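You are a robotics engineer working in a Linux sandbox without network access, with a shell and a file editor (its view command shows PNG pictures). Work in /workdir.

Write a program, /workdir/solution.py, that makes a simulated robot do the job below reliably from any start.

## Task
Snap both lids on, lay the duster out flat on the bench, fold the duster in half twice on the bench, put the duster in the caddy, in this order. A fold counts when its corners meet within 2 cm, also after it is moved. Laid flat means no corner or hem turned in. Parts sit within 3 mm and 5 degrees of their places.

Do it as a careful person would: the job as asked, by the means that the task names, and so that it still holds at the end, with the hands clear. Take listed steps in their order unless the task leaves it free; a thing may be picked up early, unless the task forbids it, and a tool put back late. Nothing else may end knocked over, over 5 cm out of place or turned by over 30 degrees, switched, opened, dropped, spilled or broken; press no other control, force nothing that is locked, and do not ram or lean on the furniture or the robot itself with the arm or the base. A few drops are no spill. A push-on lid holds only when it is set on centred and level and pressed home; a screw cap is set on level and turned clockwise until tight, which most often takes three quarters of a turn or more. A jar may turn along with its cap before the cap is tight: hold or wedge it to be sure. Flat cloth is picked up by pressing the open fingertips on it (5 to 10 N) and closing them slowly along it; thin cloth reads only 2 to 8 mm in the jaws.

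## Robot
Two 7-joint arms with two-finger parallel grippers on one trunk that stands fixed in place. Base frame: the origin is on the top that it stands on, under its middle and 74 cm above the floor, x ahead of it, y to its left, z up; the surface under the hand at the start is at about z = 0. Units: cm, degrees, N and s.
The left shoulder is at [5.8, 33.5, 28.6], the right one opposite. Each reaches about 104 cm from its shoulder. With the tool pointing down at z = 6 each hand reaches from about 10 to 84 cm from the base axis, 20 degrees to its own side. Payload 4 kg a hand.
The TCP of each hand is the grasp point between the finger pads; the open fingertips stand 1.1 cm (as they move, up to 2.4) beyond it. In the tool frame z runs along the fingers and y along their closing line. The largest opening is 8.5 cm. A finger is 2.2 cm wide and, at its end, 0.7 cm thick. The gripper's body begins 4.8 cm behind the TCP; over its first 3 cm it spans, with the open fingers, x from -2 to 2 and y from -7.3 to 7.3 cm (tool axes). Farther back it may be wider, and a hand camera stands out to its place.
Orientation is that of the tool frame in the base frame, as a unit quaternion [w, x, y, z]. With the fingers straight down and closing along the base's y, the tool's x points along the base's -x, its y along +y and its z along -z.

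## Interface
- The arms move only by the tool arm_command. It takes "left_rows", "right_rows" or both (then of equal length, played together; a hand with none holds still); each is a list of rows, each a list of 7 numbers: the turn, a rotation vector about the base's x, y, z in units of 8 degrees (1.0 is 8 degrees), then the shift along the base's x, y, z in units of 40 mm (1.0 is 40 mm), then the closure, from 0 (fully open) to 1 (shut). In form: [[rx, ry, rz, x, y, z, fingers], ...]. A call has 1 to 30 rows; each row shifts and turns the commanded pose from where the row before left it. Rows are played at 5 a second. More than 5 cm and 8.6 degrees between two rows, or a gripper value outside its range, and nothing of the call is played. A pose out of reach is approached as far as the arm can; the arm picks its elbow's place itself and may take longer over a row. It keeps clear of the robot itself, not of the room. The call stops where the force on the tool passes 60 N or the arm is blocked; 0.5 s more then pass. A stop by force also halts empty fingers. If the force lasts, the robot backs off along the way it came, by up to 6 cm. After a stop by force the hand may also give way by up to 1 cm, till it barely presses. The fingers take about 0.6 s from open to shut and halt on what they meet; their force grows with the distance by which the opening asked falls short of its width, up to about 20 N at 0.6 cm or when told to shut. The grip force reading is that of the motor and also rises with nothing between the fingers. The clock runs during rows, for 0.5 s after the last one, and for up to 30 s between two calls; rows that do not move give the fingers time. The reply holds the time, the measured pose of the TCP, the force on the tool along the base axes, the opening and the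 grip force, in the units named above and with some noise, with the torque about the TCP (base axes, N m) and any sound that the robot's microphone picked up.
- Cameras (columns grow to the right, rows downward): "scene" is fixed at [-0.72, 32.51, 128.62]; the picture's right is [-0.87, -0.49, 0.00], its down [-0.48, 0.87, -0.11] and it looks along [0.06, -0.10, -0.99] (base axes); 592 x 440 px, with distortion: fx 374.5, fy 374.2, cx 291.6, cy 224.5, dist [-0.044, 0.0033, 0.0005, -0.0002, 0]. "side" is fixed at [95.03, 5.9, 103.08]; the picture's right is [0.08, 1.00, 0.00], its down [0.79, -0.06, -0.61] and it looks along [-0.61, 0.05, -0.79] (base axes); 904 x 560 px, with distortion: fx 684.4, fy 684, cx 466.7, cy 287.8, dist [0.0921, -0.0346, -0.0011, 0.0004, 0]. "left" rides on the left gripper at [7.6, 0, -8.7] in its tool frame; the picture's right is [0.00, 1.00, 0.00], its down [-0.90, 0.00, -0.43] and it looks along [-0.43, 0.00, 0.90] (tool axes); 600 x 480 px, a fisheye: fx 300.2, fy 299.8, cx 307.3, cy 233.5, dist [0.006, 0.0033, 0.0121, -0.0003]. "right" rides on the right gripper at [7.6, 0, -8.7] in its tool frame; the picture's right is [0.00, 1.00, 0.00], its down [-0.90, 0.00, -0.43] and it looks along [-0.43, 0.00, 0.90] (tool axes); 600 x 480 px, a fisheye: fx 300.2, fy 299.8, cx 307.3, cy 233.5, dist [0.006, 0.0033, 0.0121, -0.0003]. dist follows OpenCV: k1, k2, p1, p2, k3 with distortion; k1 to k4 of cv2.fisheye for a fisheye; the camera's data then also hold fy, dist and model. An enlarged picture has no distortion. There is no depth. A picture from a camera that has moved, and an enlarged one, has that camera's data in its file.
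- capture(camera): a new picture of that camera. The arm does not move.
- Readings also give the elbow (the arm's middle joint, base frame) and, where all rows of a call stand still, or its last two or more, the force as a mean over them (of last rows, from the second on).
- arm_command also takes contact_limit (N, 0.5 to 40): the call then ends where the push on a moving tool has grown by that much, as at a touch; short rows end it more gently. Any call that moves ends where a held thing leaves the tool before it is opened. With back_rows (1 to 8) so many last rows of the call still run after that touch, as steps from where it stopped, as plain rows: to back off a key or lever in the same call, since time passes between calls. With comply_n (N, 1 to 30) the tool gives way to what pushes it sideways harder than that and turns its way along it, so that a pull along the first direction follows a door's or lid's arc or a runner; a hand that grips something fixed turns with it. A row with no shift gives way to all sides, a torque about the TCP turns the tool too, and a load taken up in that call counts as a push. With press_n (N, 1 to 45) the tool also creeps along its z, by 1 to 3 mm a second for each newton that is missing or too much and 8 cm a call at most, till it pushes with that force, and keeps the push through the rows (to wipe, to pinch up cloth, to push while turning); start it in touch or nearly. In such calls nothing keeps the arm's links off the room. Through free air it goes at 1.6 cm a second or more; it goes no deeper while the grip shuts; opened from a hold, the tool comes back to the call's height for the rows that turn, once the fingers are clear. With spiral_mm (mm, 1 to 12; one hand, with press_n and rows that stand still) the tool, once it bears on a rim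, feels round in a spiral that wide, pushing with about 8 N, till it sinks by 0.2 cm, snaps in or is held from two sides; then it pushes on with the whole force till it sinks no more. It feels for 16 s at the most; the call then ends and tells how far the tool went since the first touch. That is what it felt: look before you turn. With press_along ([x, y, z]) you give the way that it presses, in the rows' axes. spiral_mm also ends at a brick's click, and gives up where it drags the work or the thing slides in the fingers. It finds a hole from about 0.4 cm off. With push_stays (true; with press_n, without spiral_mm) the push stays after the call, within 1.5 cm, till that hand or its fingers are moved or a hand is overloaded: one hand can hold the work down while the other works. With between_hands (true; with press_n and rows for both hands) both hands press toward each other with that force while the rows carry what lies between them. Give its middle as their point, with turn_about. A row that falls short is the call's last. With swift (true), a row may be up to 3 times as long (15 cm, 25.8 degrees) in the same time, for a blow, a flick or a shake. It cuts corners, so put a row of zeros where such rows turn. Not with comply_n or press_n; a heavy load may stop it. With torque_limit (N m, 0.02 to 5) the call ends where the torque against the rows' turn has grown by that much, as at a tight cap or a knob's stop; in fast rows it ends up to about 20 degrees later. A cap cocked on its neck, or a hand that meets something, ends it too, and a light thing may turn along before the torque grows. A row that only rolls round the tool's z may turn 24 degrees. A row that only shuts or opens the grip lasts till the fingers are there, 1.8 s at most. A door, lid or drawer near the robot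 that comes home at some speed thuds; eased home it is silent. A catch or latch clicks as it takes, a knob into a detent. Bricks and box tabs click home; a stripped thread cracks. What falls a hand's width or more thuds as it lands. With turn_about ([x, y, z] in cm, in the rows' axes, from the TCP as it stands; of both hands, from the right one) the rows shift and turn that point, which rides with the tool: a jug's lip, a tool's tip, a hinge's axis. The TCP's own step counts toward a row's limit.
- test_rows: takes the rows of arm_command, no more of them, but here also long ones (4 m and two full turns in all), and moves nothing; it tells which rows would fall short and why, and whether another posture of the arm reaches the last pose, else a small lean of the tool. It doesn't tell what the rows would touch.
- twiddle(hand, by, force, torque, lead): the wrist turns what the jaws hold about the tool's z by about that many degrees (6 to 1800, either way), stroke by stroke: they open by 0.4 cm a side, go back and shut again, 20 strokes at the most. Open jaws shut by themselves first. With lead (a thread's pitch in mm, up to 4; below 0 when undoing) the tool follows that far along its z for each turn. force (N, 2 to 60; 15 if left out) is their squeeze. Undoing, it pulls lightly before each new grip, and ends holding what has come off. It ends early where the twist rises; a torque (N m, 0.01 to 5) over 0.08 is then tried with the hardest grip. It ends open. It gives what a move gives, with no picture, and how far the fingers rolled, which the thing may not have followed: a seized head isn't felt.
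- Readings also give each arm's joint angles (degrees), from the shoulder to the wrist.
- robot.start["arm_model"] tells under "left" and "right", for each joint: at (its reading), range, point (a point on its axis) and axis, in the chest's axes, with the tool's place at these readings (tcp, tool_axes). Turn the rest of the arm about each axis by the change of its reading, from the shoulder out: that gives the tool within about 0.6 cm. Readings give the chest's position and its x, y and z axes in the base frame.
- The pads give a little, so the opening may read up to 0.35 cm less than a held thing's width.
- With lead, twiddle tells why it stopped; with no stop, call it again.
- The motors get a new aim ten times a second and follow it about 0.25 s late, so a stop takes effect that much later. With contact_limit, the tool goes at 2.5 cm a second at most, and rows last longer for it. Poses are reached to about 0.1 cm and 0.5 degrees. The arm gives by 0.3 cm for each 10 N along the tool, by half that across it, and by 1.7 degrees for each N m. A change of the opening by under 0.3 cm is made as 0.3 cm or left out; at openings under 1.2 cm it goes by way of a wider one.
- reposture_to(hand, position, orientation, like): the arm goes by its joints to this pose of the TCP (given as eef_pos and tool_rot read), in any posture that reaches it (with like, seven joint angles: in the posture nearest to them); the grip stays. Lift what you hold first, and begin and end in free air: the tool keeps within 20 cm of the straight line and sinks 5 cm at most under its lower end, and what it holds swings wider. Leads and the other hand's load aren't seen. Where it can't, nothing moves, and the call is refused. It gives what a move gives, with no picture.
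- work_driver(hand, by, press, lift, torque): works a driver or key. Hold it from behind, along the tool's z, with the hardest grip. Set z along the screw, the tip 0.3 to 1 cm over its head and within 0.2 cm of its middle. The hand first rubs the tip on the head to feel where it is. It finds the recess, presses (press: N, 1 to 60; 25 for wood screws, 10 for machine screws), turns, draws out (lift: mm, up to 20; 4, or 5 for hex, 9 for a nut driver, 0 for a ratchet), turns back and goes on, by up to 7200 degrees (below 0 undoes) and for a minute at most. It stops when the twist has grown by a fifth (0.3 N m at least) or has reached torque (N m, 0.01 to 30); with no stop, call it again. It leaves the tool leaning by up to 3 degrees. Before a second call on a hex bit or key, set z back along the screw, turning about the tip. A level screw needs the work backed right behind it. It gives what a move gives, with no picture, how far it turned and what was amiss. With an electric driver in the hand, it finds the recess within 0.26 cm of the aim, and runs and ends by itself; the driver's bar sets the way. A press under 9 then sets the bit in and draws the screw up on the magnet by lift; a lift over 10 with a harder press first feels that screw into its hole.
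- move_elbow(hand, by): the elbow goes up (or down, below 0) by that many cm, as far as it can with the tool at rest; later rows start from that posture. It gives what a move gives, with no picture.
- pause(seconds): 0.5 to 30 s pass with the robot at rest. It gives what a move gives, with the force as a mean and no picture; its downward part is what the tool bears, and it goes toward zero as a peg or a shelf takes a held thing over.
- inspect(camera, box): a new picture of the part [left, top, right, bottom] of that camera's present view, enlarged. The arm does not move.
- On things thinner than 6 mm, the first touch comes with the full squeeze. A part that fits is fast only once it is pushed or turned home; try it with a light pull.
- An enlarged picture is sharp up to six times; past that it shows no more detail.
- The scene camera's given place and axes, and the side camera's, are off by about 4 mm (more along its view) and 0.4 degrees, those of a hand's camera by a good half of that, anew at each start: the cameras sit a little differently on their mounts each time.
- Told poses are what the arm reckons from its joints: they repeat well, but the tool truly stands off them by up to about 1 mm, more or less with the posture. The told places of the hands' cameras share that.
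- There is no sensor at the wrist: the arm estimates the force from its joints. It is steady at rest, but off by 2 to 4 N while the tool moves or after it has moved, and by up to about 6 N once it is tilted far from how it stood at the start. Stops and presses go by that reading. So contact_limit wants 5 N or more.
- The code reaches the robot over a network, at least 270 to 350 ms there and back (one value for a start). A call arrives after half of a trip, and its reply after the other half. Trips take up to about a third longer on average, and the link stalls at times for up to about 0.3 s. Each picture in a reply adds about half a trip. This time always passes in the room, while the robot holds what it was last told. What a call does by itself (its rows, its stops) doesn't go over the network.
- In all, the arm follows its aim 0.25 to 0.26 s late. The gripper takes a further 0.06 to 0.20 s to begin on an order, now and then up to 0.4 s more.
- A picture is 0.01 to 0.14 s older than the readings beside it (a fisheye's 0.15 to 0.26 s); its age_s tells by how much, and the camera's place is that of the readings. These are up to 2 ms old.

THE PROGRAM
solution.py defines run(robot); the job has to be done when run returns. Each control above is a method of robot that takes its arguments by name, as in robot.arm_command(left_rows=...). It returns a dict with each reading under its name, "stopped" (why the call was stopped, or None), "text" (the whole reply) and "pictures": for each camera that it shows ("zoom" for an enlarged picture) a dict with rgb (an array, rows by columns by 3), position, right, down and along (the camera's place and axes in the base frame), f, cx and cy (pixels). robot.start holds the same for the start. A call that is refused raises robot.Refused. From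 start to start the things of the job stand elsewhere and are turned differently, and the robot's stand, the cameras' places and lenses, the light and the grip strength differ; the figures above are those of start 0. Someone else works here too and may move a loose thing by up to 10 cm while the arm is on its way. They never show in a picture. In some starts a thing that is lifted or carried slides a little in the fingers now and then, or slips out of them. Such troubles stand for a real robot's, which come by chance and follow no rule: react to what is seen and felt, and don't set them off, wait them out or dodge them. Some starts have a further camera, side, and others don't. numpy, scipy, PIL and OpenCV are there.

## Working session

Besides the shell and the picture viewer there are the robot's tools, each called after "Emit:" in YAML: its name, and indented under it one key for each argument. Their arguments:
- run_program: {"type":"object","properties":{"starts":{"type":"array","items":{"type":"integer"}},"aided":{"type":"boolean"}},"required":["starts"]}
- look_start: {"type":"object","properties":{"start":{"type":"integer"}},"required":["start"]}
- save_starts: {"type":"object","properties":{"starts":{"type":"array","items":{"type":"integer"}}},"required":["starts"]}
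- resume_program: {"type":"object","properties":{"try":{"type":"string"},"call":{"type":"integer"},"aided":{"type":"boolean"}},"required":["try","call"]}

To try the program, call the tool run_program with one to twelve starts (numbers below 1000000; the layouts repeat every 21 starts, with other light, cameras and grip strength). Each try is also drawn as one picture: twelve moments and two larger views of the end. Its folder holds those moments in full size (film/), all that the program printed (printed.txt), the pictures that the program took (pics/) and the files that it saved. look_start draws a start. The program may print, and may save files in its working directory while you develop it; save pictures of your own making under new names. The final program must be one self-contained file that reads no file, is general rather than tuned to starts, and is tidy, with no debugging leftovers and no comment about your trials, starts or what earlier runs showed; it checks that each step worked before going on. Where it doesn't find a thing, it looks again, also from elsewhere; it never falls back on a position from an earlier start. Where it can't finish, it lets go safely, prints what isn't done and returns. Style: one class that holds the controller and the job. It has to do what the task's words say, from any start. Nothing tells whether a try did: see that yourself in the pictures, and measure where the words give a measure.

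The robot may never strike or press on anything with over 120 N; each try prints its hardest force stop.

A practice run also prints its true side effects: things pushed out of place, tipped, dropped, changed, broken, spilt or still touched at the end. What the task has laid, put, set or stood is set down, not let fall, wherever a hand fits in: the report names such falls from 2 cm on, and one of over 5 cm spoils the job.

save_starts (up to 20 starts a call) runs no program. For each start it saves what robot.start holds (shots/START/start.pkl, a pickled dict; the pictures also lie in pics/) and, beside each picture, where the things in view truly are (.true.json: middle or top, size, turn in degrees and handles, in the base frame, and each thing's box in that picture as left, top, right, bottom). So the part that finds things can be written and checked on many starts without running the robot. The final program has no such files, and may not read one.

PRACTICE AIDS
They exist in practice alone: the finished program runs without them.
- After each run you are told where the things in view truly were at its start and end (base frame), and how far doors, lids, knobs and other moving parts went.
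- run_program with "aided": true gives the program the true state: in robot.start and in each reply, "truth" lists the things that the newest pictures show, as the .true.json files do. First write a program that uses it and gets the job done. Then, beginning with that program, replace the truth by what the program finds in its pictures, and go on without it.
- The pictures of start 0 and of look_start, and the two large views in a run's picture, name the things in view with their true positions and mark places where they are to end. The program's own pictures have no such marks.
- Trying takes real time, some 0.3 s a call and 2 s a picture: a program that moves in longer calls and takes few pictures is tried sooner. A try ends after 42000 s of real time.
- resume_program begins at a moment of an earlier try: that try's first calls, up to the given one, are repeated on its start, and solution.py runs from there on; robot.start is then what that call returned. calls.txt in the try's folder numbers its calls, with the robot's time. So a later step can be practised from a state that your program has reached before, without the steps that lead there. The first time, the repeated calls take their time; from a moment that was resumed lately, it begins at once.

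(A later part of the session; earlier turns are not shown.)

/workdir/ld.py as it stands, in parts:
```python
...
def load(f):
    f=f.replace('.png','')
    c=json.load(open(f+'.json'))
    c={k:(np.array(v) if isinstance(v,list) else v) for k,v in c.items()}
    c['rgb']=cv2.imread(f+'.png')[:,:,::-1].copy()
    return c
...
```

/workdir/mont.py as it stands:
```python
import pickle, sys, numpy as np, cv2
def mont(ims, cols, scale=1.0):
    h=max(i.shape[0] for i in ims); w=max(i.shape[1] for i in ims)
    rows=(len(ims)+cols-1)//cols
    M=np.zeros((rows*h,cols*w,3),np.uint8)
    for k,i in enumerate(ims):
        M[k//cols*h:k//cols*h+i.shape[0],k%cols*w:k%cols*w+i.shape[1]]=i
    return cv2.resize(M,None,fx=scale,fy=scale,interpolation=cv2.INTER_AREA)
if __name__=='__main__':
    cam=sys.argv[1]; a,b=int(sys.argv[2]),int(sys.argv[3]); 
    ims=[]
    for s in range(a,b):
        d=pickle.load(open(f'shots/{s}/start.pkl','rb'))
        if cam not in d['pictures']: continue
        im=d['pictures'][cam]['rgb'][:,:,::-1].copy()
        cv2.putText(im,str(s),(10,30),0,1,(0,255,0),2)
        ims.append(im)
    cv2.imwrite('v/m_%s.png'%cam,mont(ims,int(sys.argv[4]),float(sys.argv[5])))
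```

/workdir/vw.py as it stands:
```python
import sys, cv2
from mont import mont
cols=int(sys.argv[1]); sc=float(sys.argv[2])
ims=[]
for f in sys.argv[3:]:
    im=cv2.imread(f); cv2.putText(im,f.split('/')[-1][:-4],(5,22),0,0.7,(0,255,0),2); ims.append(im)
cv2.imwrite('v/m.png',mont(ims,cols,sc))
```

```bash
cd /workdir; cat > lg.sh <<'E'
#!/bin/bash
# usage: lg.sh N pattern
for d in $(ls -d runs/$1_* | sort -t t -k3 -n); do echo "== $d $(grep '^  \. t=' $d/log.txt | tail -1 | cut -c4-22)"; grep -E "$2" $d/log.txt | sed -e 's/np.float64//g' -e 's/own .* open/open/' | cut -c1-${3:-170}; tail -3 $d/printed.txt | cut -c1-200; done
E
chmod +x lg.sh; ./lg.sh 007 'VAR|SHAPE|STUCK|SPAN|PINCH' | sed -e "s/PINCH {[^}]*}/PINCH/"
```

```text
== runs/007_start0  t=187.6 (827s) L [
VAR {'depth': 3.4, 'pinch': {'opening': 3.4, 'force': 9.0, 'rows': 5}, 'slack': 0.8, 'tries': 6} 1.0
SHAPE 174 faults 4.75 16.25 edges []
PINCH {'left': ((0.0), 0.61, 10.5)}
SHAPE 416 faults 4.01 17.38 edges [(8.0)]
PINCH {'left': ((22.0), 0.25, 19.4), 'right': ((0.0), 0.22, 19.6)}
SPAN 18.8 19.3 [ 1.2 -2.8 -1. ] [-1.2  2.  -1.4]
SHAPE 788 faults 3.21 6.35 edges [(1.0), (4.9), (6.1)]
PINCH {'left': ((0.0), 0.25, 19.4), 'right': ((0.0), 0.11, 20.1)}
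SHAPE 253 faults 1.05 23.77 edges [(3.0), (5.8), (16.5)]
PINCH {'left': ((10.0), 0.32, 19.9), 'right': ((10.0), 0.5, 2.8)}
SPAN 24.8 26.4 [ 0.5 -3.8 -2. ] [ 0.   2.8 -0.9]
SHAPE 333 faults 10.39 14.32 edges [(2.2), (9.6)]
PINCH {'left': ((0.0), 0.32, 19.7), 'right': ((0.0), 0.25, 19.6)}
SPAN 23.4 24.6 [ 1.  -3.4 -0.5] [-1.7  1.8 -2. ]
SHAPE 748 faults 2.1 4.39 edges [(0.8), (2.6), (4.4)]
PINCH {'left': ((0.0), 0.25, 1.8), 'right': ((0.0), 0.22, 20.0)}
SPAN 23.5 25.1 [ 1.3 -3.7 -0.8] [-0.8  1.6 -0.7]
STUCK the duster is not spread out flat
== runs/007_start1  t=175.3 (778s) L [
VAR {'depth': 2.8, 'pinch': {'opening': 3.4, 'force': 6.0, 'rows': 2}, 'slack': 0.8, 'tries': 6} 1.0
SHAPE 187 faults 5.31 20.82 edges []
PINCH {'left': ((0.0), 0.44, 23.4)}
SHAPE 235 faults 5.58 22.13 edges [(6.6), (8.0), (11.3)]
PINCH {'left': ((0.0), 0.32, 37.5), 'right': ((0.0), 0.2, 38.2)}
SPAN 22.0 27.9 [ 0.7 -2.  -2.3] [-2.1  2.5 -0.9]
SHAPE 415 faults 7.53 27.35 edges [(1.7), (2.9), (5.4)]
PINCH {'left': ((0.0), 0.0, 0.0), 'right': ((0.0), 0.24, 37.4)}
SHAPE 412 faults 14.91 12.33 edges [(2.0), (2.7), (5.8)]
PINCH {'left': ((0.0), 0.0, 30.7), 'right': ((0.0), 0.28, 16.6)}
SHAPE 414 faults 15.22 12.59 edges [(2.5), (3.0), (6.2)]
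PINCH {'left': ((0.0), 0.08, 0.1), 'right': ((0.0), 0.24, 37.9)}
SPAN 23.6 31.3 [ 0.1 -5.7 -1.8] [-0.8  2.7 -2.6]
SHAPE 326 faults 5.2 13.73 edges [(5.0), (6.8)]
PINCH {'left': ((0.0), 0.28, 37.7)}
STUCK the duster is not spread out flat
== runs/007_start2  t=161.0 (728s) L [
VAR {'depth': 2.8, 'pinch': {'opening': 3.4, 'force': 6.0, 'rows': 5}, 'slack': 0.8, 'tries': 6} 1.0
SHAPE 211 faults 1.41 18.11 edges []
PINCH {'left': ((0.0), 0.4, 4.4)}
SHAPE 334 faults 3.09 16.94 edges [(3.9), (9.3)]
PINCH {'left': ((6.0), 0.25, 40.8), 'right': ((0.0), 0.0, 32.7)}
SHAPE 319 faults 2.87 15.49 edges [(4.3), (5.4), (6.9)]
PINCH {'left': ((0.0), 0.29, 5.8)}
SHAPE 356 faults 3.0 18.54 edges [(2.4), (3.3), (15.2)]
PINCH {'left': ((2.0), 0.0, 33.1), 'right': ((0.0), 0.21, 40.6)}
SHAPE 349 faults 1.88 23.37 edges [(2.6), (4.0), (10.1)]
PINCH {'left': ((0.0), 0.21, 41.1), 'right': ((0.0), 0.25, 40.6)}
SPAN 23.1 24.4 [-0.5 -1.8 -1.5] [-1.  -0.5 -0.2]
SHAPE 423 faults 1.06 15.58 edges [(2.0), (15.2), (15.3)]
PINCH {'left': ((8.0), 0.29, 41.0), 'right': ((0.0), 0.0, 0.1)}
STUCK the duster is not spread out flat
== runs/007_start3  t=131.0 (114s) L [
VAR {'depth': 3.4, 'pinch': {'opening': 3.4, 'force': 9.0, 'rows': 2}, 'slack': 0.8, 'tries': 6} 1.0
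SHAPE 176 faults 1.76 20.04 edges []
PINCH {'left': ((0.0), 0.0, 21.0)}
SHAPE 177 faults 1.92 19.78 edges []
PINCH {'left': ((0.0), 0.0, 22.8)}
SHAPE 176 faults 1.94 19.94 edges []
PINCH {'left': ((0.0), 0.0, 22.4)}
SHAPE 176 faults 2.45 19.33 edges []
PINCH {'left': ((1.0), 0.0, 23.0)}
SHAPE 177 faults 2.09 19.11 edges []
PINCH {'left': ((0.0), 0.0, 22.8)}
SHAPE 177 faults 1.87 19.31 edges []
PINCH {'left': ((0.0), 0.0, 20.5)}
STUCK the duster is not spread out flat
== runs/007_start5  t=165.8 (746s) L [
VAR {'depth': 3.4, 'pinch': {'opening': 3.4, 'force': 9.0, 'rows': 2}, 'slack': 0.8, 'tries': 6} 1.0
SHAPE 188 faults 2.5 25.42 edges []
PINCH {'left': ((6.0), 0.25, 32.0)}
SHAPE 320 faults 4.57 17.32 edges [(6.6), (7.1), (7.2)]
PINCH {'left': ((0.0), 0.59, 5.8), 'right': ((0.0), 0.31, 12.7)}
SPAN 17.6 16.4 [ 0.8 -3.4  1.1] [2.3 5.1 0.9]
SHAPE 697 faults 2.83 7.12 edges [(1.2), (2.5), (4.1)]
PINCH {'left': ((0.0), 0.19, 31.6), 'right': ((0.0), 0.19, 10.8)}
SPAN 23.9 24.7 [ 0.4 -0.9 -0.1] [ 0.7 -1.5  1. ]
SHAPE 336 faults 13.91 19.72 edges []
PINCH {'left': ((0.0), 0.28, 31.5)}
SHAPE 382 faults 10.7 15.99 edges [(6.8), (15.9), (16.3)]
PINCH {'left': ((4.0), 0.0, 25.9), 'right': ((0.0), 0.25, 13.2)}
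SHAPE 383 faults 9.93 14.64 edges [(6.6), (9.4), (11.7)]
PINCH {'left': ((0.0), 0.31, 3.6)}
STUCK the duster is not spread out flat
== runs/007_start8  t=160.4 (614s) L [
VAR {'depth': 3.4, 'pinch': {'opening': 3.4, 'force': 9.0, 'rows': 5}, 'slack': 0.8, 'tries': 6} 1.0
SHAPE 241 faults 7.66 15.62 edges []
PINCH {'left': ((0.0), 0.36, 36.1)}
SHAPE 432 faults 6.68 14.56 edges [(6.9), (8.1), (10.1)]
PINCH {'left': ((12.0), 0.0, 28.1), 'right': ((8.0), 0.0, 28.0)}
SHAPE 432 faults 7.05 14.37 edges [(6.9), (8.3), (9.9)]
PINCH {'left': ((0.0), 0.29, 5.2)}
SHAPE 340 faults 2.49 18.75 edges [(9.2), (15.5)]
PINCH {'left': ((2.0), 0.0, 0.1), 'right': ((0.0), 0.29, 4.1)}
SHAPE 339 faults 2.2 17.24 edges [(6.9), (9.7)]
PINCH {'left': ((0.0), 0.33, 9.3)}
SHAPE 433 faults 6.57 17.59 edges [(9.7), (11.2), (14.7)]
PINCH {'left': ((0.0), 0.96, 33.6)}
STUCK the duster is not spread out flat
== runs/007_start11  t=158.2 (735s) L [
VAR {'depth': 3.4, 'pinch': {'opening': 3.4, 'force': 9.0, 'rows': 2}, 'slack': 0.8, 'tries': 6} 1.0
SHAPE 182 faults 2.42 19.79 edges []
PINCH {'left': ((0.0), 0.29, 33.6)}
SHAPE 381 faults 8.49 15.59 edges [(6.8), (9.8), (10.3)]
PINCH {'left': ((0.0), 0.13, 33.6)}
SHAPE 191 faults 7.08 15.88 edges []
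PINCH {'left': ((0.0), 0.24, 12.6)}
SHAPE 372 faults 4.92 15.16 edges [(6.7), (9.2), (9.7)]
PINCH {'left': ((0.0), 0.24, 33.6), 'right': ((0.0), 0.29, 3.3)}
SPAN 18.1 25.5 [0.4 0.1 0.7] [-0.3  0.  -0.7]
SHAPE 392 faults 3.62 12.16 edges [(3.3), (15.6), (20.2)]
PINCH {'left': ((10.0), 0.4, 3.9), 'right': ((0.0), 0.29, 33.5)}
SPAN 26.1 33.4 [ 0.2 -4.6  0.9] [ 1.3  4.4 -2.9]
SHAPE 475 faults 19.99 14.12 edges [(0.5), (5.1), (10.0)]
PINCH {'left': ((0.0), 0.19, 33.7), 'right': ((0.0), 0.24, 34.0)}
SPAN 24.1 24.2 [ 0.  -1.6  1.5] [-0.4  4.7 -2.5]
STUCK the duster is not spread out flat
== runs/007_start16  t=167.3 (710s) L [
VAR {'depth': 2.8, 'pinch': {'opening': 3.4, 'force': 6.0, 'rows': 2}, 'slack': 0.8, 'tries': 6} 9.689728910370285
SHAPE 191 faults 5.71 16.07 edges []
PINCH {'left': ((0.0), 0.0, 0.0)}
SHAPE 215 faults 7.53 14.96 edges []
PINCH {'left': ((0.0), 0.35, 21.1)}
SHAPE 447 faults 7.14 15.07 edges [(7.7), (20.2)]
PINCH {'left': ((0.0), 0.43, 2.8), 'right': ((0.0), 0.16, 22.0)}
SPAN 26.0 32.0 [ 1.  -1.4  1.2] [1.8 0.  0.7]
SHAPE 269 faults 8.71 16.92 edges [(8.4)]
PINCH {'left': ((0.0), 0.23, 21.9)}
SHAPE 409 faults 7.85 15.65 edges [(6.6), (8.0)]
PINCH {'left': ((8.0), 0.0, 17.9), 'right': ((2.0), 0.0, 17.4)}
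SHAPE 412 faults 7.92 15.43 edges [(6.1), (7.9)]
PINCH {'left': ((0.0), 0.16, 21.5)}
STUCK the duster is not spread out flat
```

```bash
cd /workdir; python3 vw.py 6 0.6 runs/007_start{0,1,2,5,8,11,16}/v0*.png; head -24 runs/007_start3/log.txt | cut -c1-200
```

```text
VAR {'depth': 3.4, 'pinch': {'opening': 3.4, 'force': 9.0, 'rows': 2}, 'slack': 0.8, 'tries': 6} 1.0
  . t=6.5 (0s) L [34.6, 8.0, 35.0] y-180 l0 F[1, 0, 1] w8.51 g0.0 R [38.0, -19.0, 26.0] y-0 l0 F[1, 0, 2] w8.51 g0.0 
DUSTER  own [[35.5, 0.4, 0.1], [40.6, -8.9, 0.1], [28.4, -4.2, 5.1], [23.4, 2.6, 0.1]] open 0.2 top 7.0
SHAPE 176 faults 1.76 20.04 edges []
  . t=9.2 (3s) L [29.8, 3.6, 22.0] y-225 l0 F[2, -1, 3] w5.11 g0.1 OFF19.5 left hand out of reach, approached as far as the arm can: row 4 (row 4: joint 1 at its end (1 is at the shoulder); short by 2
  . t=11.1 (5s) L [29.8, 3.6, 21.1] y-205 l0 F[1, 0, 3] w3.44 g0.1 
  . t=12.2 (6s) L [29.8, 3.6, 21.1] y-205 l0 F[1, 0, 3] w3.44 g0.0 left hand out of reach, approached as far as the arm can: row 1 (row 1: joint 1 at its end (1 is at the shoulder); short by 0.3 cm an
  . t=13.3 (7s) L [29.8, 3.6, 20.9] y-205 l0 F[1, 0, 4] w3.44 g0.0 
  . t=15.1 (9s) L [29.9, 3.6, 20.6] y-205 l0 F[0, -1, 3] w3.44 g0.1 
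  . t=16.6 (10s) L [29.8, 3.7, 20.7] y-205 l0 F[0, -2, 2] w1.44 g0.0 
  . t=18.3 (12s) L [29.8, 3.6, 20.9] y-205 l0 F[1, -1, 2] w0.0 g20.7 
  . t=20.8 (15s) L [29.9, 3.7, 23.9] y-205 l0 F[1, -1, 1] w0.0 g21.0 
PINCH {'opening': 3.4, 'force': 9.0, 'rows': 2} {'left': (np.float64(0.0), 0.0, 21.0)}
  . t=22.4 (16s) L [29.8, 3.7, 23.9] y-205 l0 F[1, 0, 1] w3.48 g0.0 
  . t=24.2 (18s) L [29.9, 3.6, 20.6] y-205 l0 F[1, -1, 3] w3.48 g0.1 OFF6.6 left hand out of reach, approached as far as the arm can: row 5 (row 5: joint 1 at its end (1 is at the shoulder); short by 
  . t=26.9 (20s) L [38.5, 19.0, 35.0] y-180 l0 F[0, -2, 2] w8.51 g0.0 R [38.0, -19.0, 26.0] y-0 l0 F[1, -1, 2] w8.51 g0.2 
DUSTER  own [[35.5, 0.4, 0.1], [40.6, -8.9, 0.1], [28.4, -4.2, 5.1], [23.4, 2.6, 0.1]] open 0.2 top 7.0
SHAPE 177 faults 1.92 19.78 edges []
  . t=30.7 (24s) L [36.2, 3.3, 18.9] y-303 l0 F[1, -2, 4] w4.77 g0.1 OFF17.0 left hand out of reach, approached as far as the arm can: row 11 (row 11: joint 1 at its end (1 is at the shoulder); short 
  . t=32.6 (26s) L [36.3, 3.4, 17.9] y-266 l0 F[2, -1, 4] w3.37 g0.1 
  . t=33.8 (27s) L [36.4, 3.4, 17.6] y-266 l0 F[0, 0, 2] w3.37 g0.1 
  . t=35.1 (28s) L [36.3, 3.5, 17.4] y-266 l0 F[2, 0, 2] w3.37 g0.0 
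  . t=36.3 (29s) L [36.2, 3.5, 17.2] y-266 l0 F[1, -1, 2] w3.37 g0.1 
  . t=38.0 (31s) L [36.2, 3.5, 17.2] y-266 l0 F[0, -1, 2] w1.37 g0.0 
```

View /workdir/v/m.png

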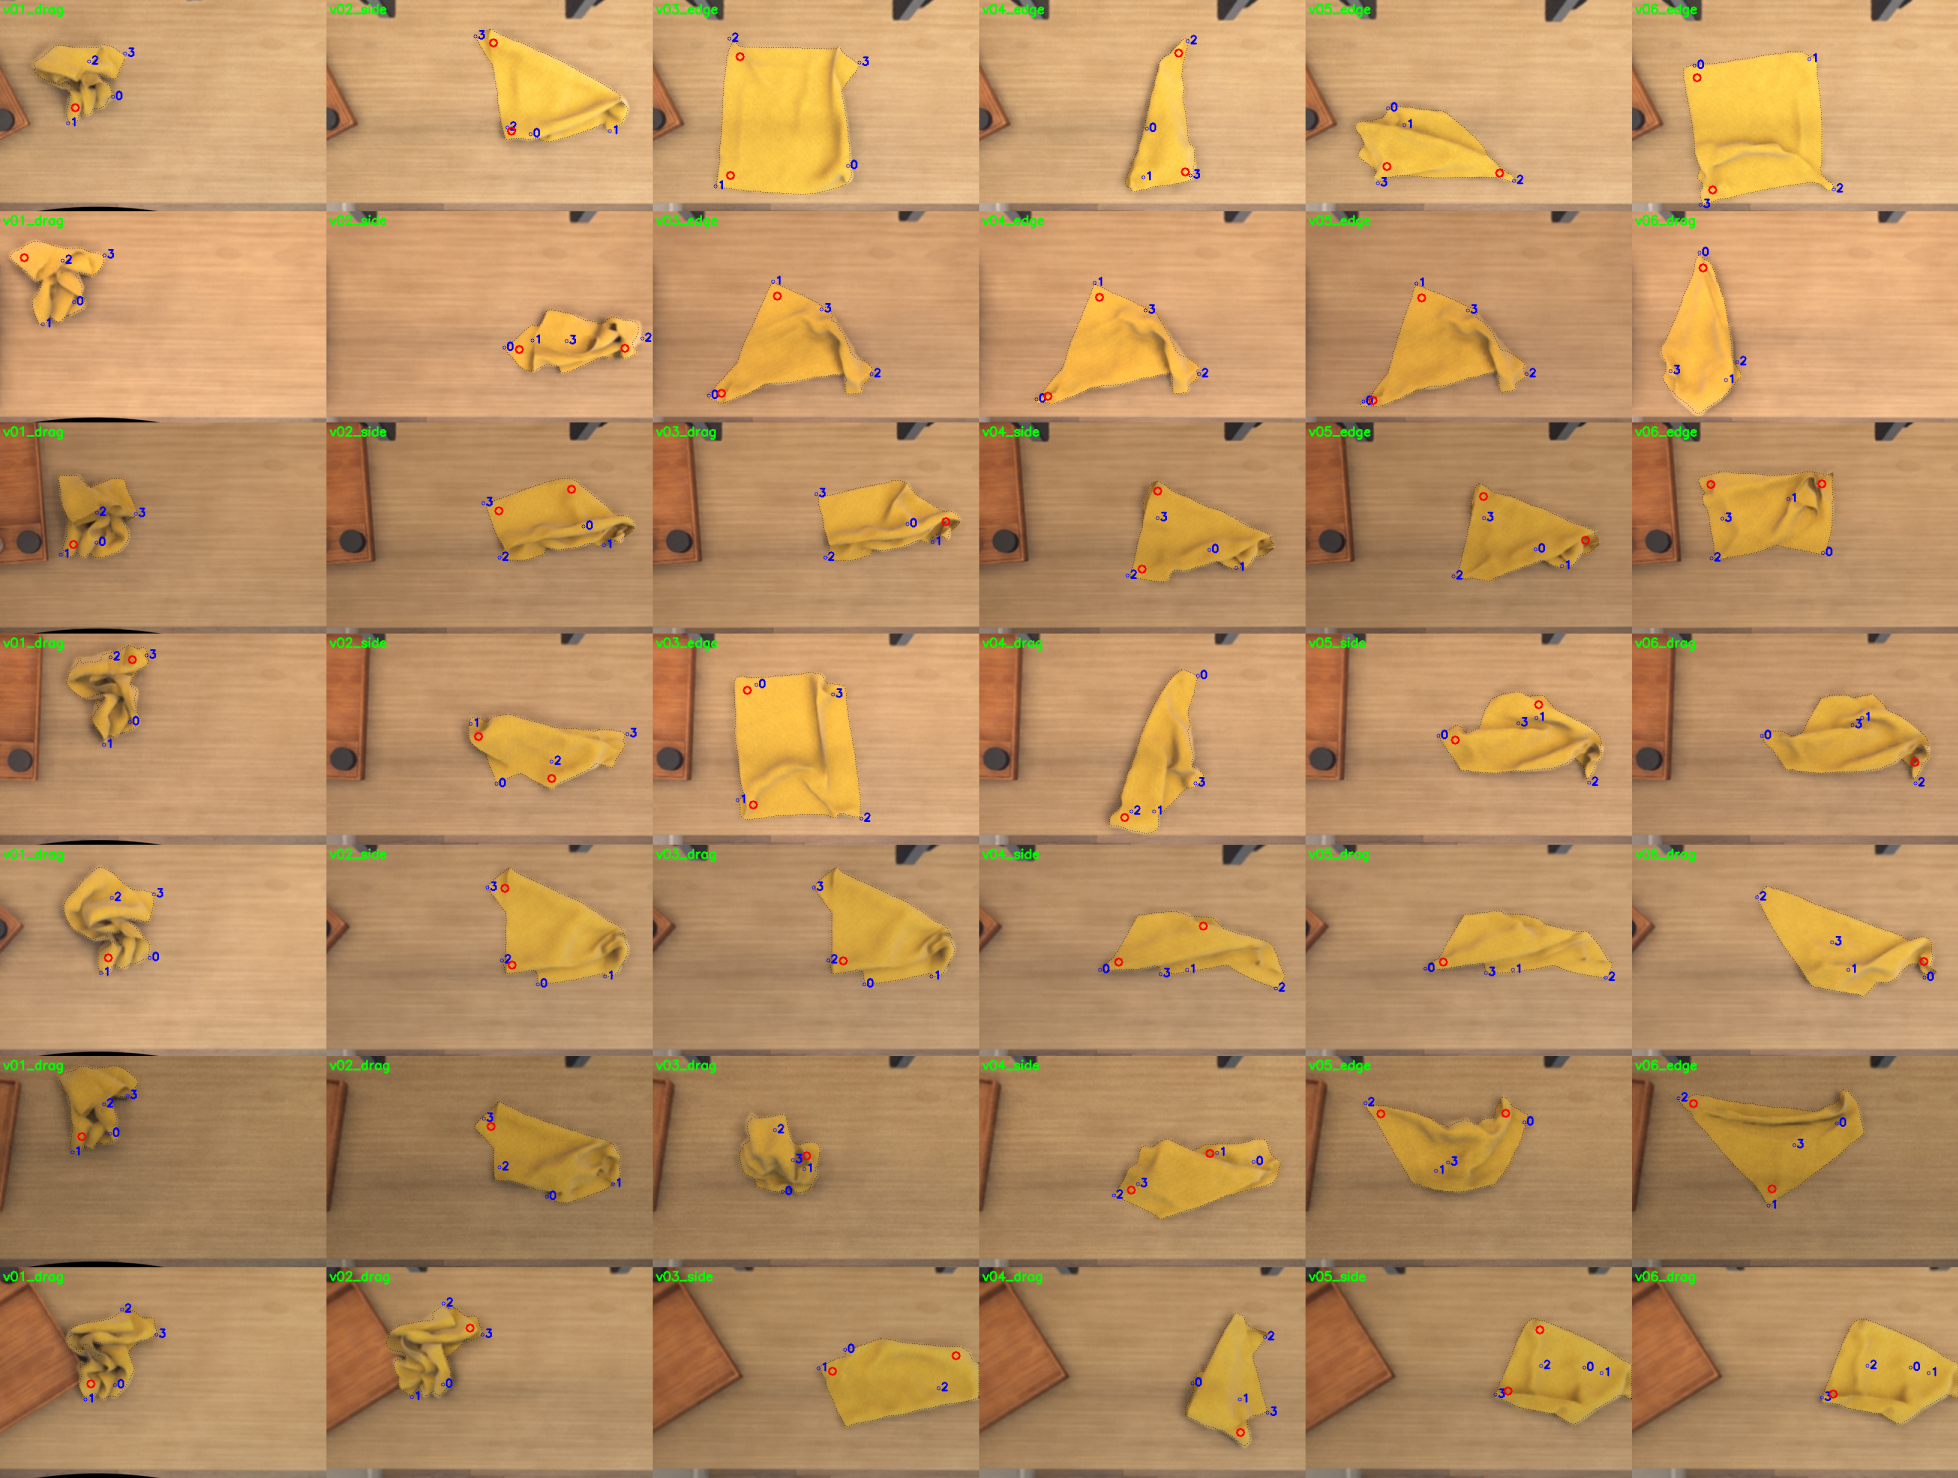

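```bash
cd /workdir; for s in 0 1 2 5 8 11 16; do echo == $s; grep -E "OFF|reach|stopped|clear" runs/007_start$s/log.txt | grep -v "changed by as much" | sed -E -e 's/ F\[[^]]*\]//g' -e 's/hand out of reach, approached as far as the arm can//' -e 's/\(1 is at the shoulder\)//' -e 's/\([0-9]+s\) //' | cut -c4-215 | head -5; done; grep -h "joint angles" -r runs/007_start3/calls.txt | head -2; python3 -c "
import pickle
for s in range(21):
    d=pickle.load(open(f'shots/{s}/start.pkl','rb')); print(s,d['left_joint angles'],d['right_joint angles'])
" | awk 'NR%3==1'
```

```text
== 0
 t=47.7 L [22.7, 21.8, 2.8] y-110 l22 w1.19 g1.5 R [41.5, 26.9, 2.6] y-30 l0 w1.22 g1.8 OFF0.6 
 t=85.5 L [37.4, 27.2, 33.1] y-240 l0 w0.22 g19.8 R [38.6, 3.9, 33.1] y-137 l0 w0.0 g16.4 stopped in row 14 (right hand): the held thing left the tool; the commanded pose is now the measured one
== 1
 t=33.1 L [38.2, 47.4, 3.6] y-94 l0 w3.44 g0.0 OFF0.5 
== 2
 t=65.0 L [34.8, 49.4, 2.6] y-71 l0 w3.44 g1.3 OFF0.5 
 t=103.4 L [28.4, 25.5, 5.5] y-172 l2 w0.0 g33.1 R [44.5, 21.8, 5.2] y-56 l0 w0.21 g40.6 stopped in row 3 (left hand): the held thing left the tool; the commanded pose is now the measured one
== 5
 t=41.2 L [44.2, 34.9, 2.6] y-170 l0 w1.52 g2.0 R [35.5, 19.9, 2.7] y-66 l0 w1.33 g1.8 OFF0.5 
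 t=42.8 L [44.1, 34.7, 2.6] y-170 l0 w0.68 g9.2 R [35.6, 20.0, 2.8] y-66 l0 w0.31 g13.1 OFF0.5 
 t=67.7 L [25.8, 7.7, 2.5] y-135 l0 w3.44 g0.6 R [49.9, 9.0, 2.6] y-55 l0 w3.44 g0.5 OFF0.5 
 t=68.7 L [25.8, 7.7, 2.5] y-135 l0 w3.44 g0.7 R [49.9, 9.0, 2.6] y-55 l0 w3.44 g1.2 OFF0.6 
 t=70.4 L [25.9, 7.7, 2.6] y-135 l0 w1.33 g1.7 R [49.9, 9.0, 2.7] y-55 l0 w1.43 g5.2 OFF0.6 
== 8
 t=38.2 L [23.8, 25.8, 13.9] y-97 l22 w3.8 g0.0 R [35.8, 17.1, 10.7] y-30 l0 w3.8 g0.0 left : row 13 (row 13: the arm would meet the other arm; short by 1.2 cm and 4.0 degrees) | stops so far: 1 | stopped i
 t=39.8 L [23.9, 25.9, 12.8] y-95 l12 w3.41 g0.1 R [36.0, 17.2, 10.4] y-18 l6 w3.41 g0.1 OFF0.8 stops so far: 1
 t=40.8 L [23.9, 25.8, 12.6] y-95 l12 w3.41 g0.3 R [36.0, 17.2, 10.3] y-18 l6 w3.41 g0.1 OFF0.8 stops so far: 1
 t=41.8 L [23.9, 25.9, 12.4] y-95 l12 w3.41 g0.1 R [36.0, 17.2, 10.2] y-18 l6 w3.41 g0.1 OFF0.8 stops so far: 1
 t=42.8 L [23.8, 25.9, 12.1] y-95 l12 w3.41 g0.1 R [35.9, 17.3, 10.1] y-18 l6 w3.41 g0.1 OFF0.8 stops so far: 1
== 11
 t=47.1 L [33.6, 11.8, 33.9] y-237 l0 w0.0 g27.3 stopped in row 16 (left hand): the held thing left the tool; the commanded pose is now the measured one
== 16
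 t=10.0 L [38.1, 6.6, 4.4] y-223 l0 w3.78 g6.0 OFF1.2 
 t=11.7 L [38.4, 7.1, 2.6] y-223 l1 w3.94 g0.6 OFF1.0 
 t=14.8 L [38.4, 7.0, 2.4] y-223 l0 w4.06 g2.1 OFF0.6 
 t=25.7 L [38.7, 7.1, 2.5] y-223 l0 w2.46 g8.8 OFF0.7 
 t=81.7 L [37.8, 40.6, 33.9] y-203 l0 w0.39 g2.9 R [38.0, 8.7, 34.0] y-119 l0 w0.0 g17.6 {'contact_limit': 5} stopped in row 9 (right hand): the held thing left the tool; the commanded pose is now the measured on
0 [-19.0, 19.8, 21.3, 91.8, -7.6, 69.8, -138.2] [44.9, 23.7, -3.0, 86.4, 1.3, 69.9, 132.0]
3 [119.5, -42.5, 72.3, 94.0, 40.7, 98.8, 134.6] [14.9, 26.3, -28.2, 81.9, 12.5, 74.9, 136.1]
6 [-3.9, 33.5, 40.4, 77.9, -21.6, 76.3, -135.4] [48.8, 25.8, -0.7, 81.7, 0.3, 72.5, 130.5]
9 [-21.5, 25.4, 24.3, 86.6, -10.8, 70.3, -132.7] [46.0, 20.3, -0.4, 74.4, 0.0, 85.3, 133.7]
12 [-10.1, 11.4, 27.4, 89.2, -5.3, 80.6, -142.1] [48.9, 37.9, 4.6, 55.4, -2.8, 86.7, 134.9]
15 [32.3, 28.4, 62.0, 94.4, -26.0, 73.1, -145.3] [43.3, 19.2, -2.3, 81.7, 0.8, 79.1, 134.4]
18 [11.6, 17.3, 33.8, 87.2, -9.6, 78.6, -157.2] [48.4, 25.2, -0.8, 81.2, 0.3, 73.6, 130.9]
```

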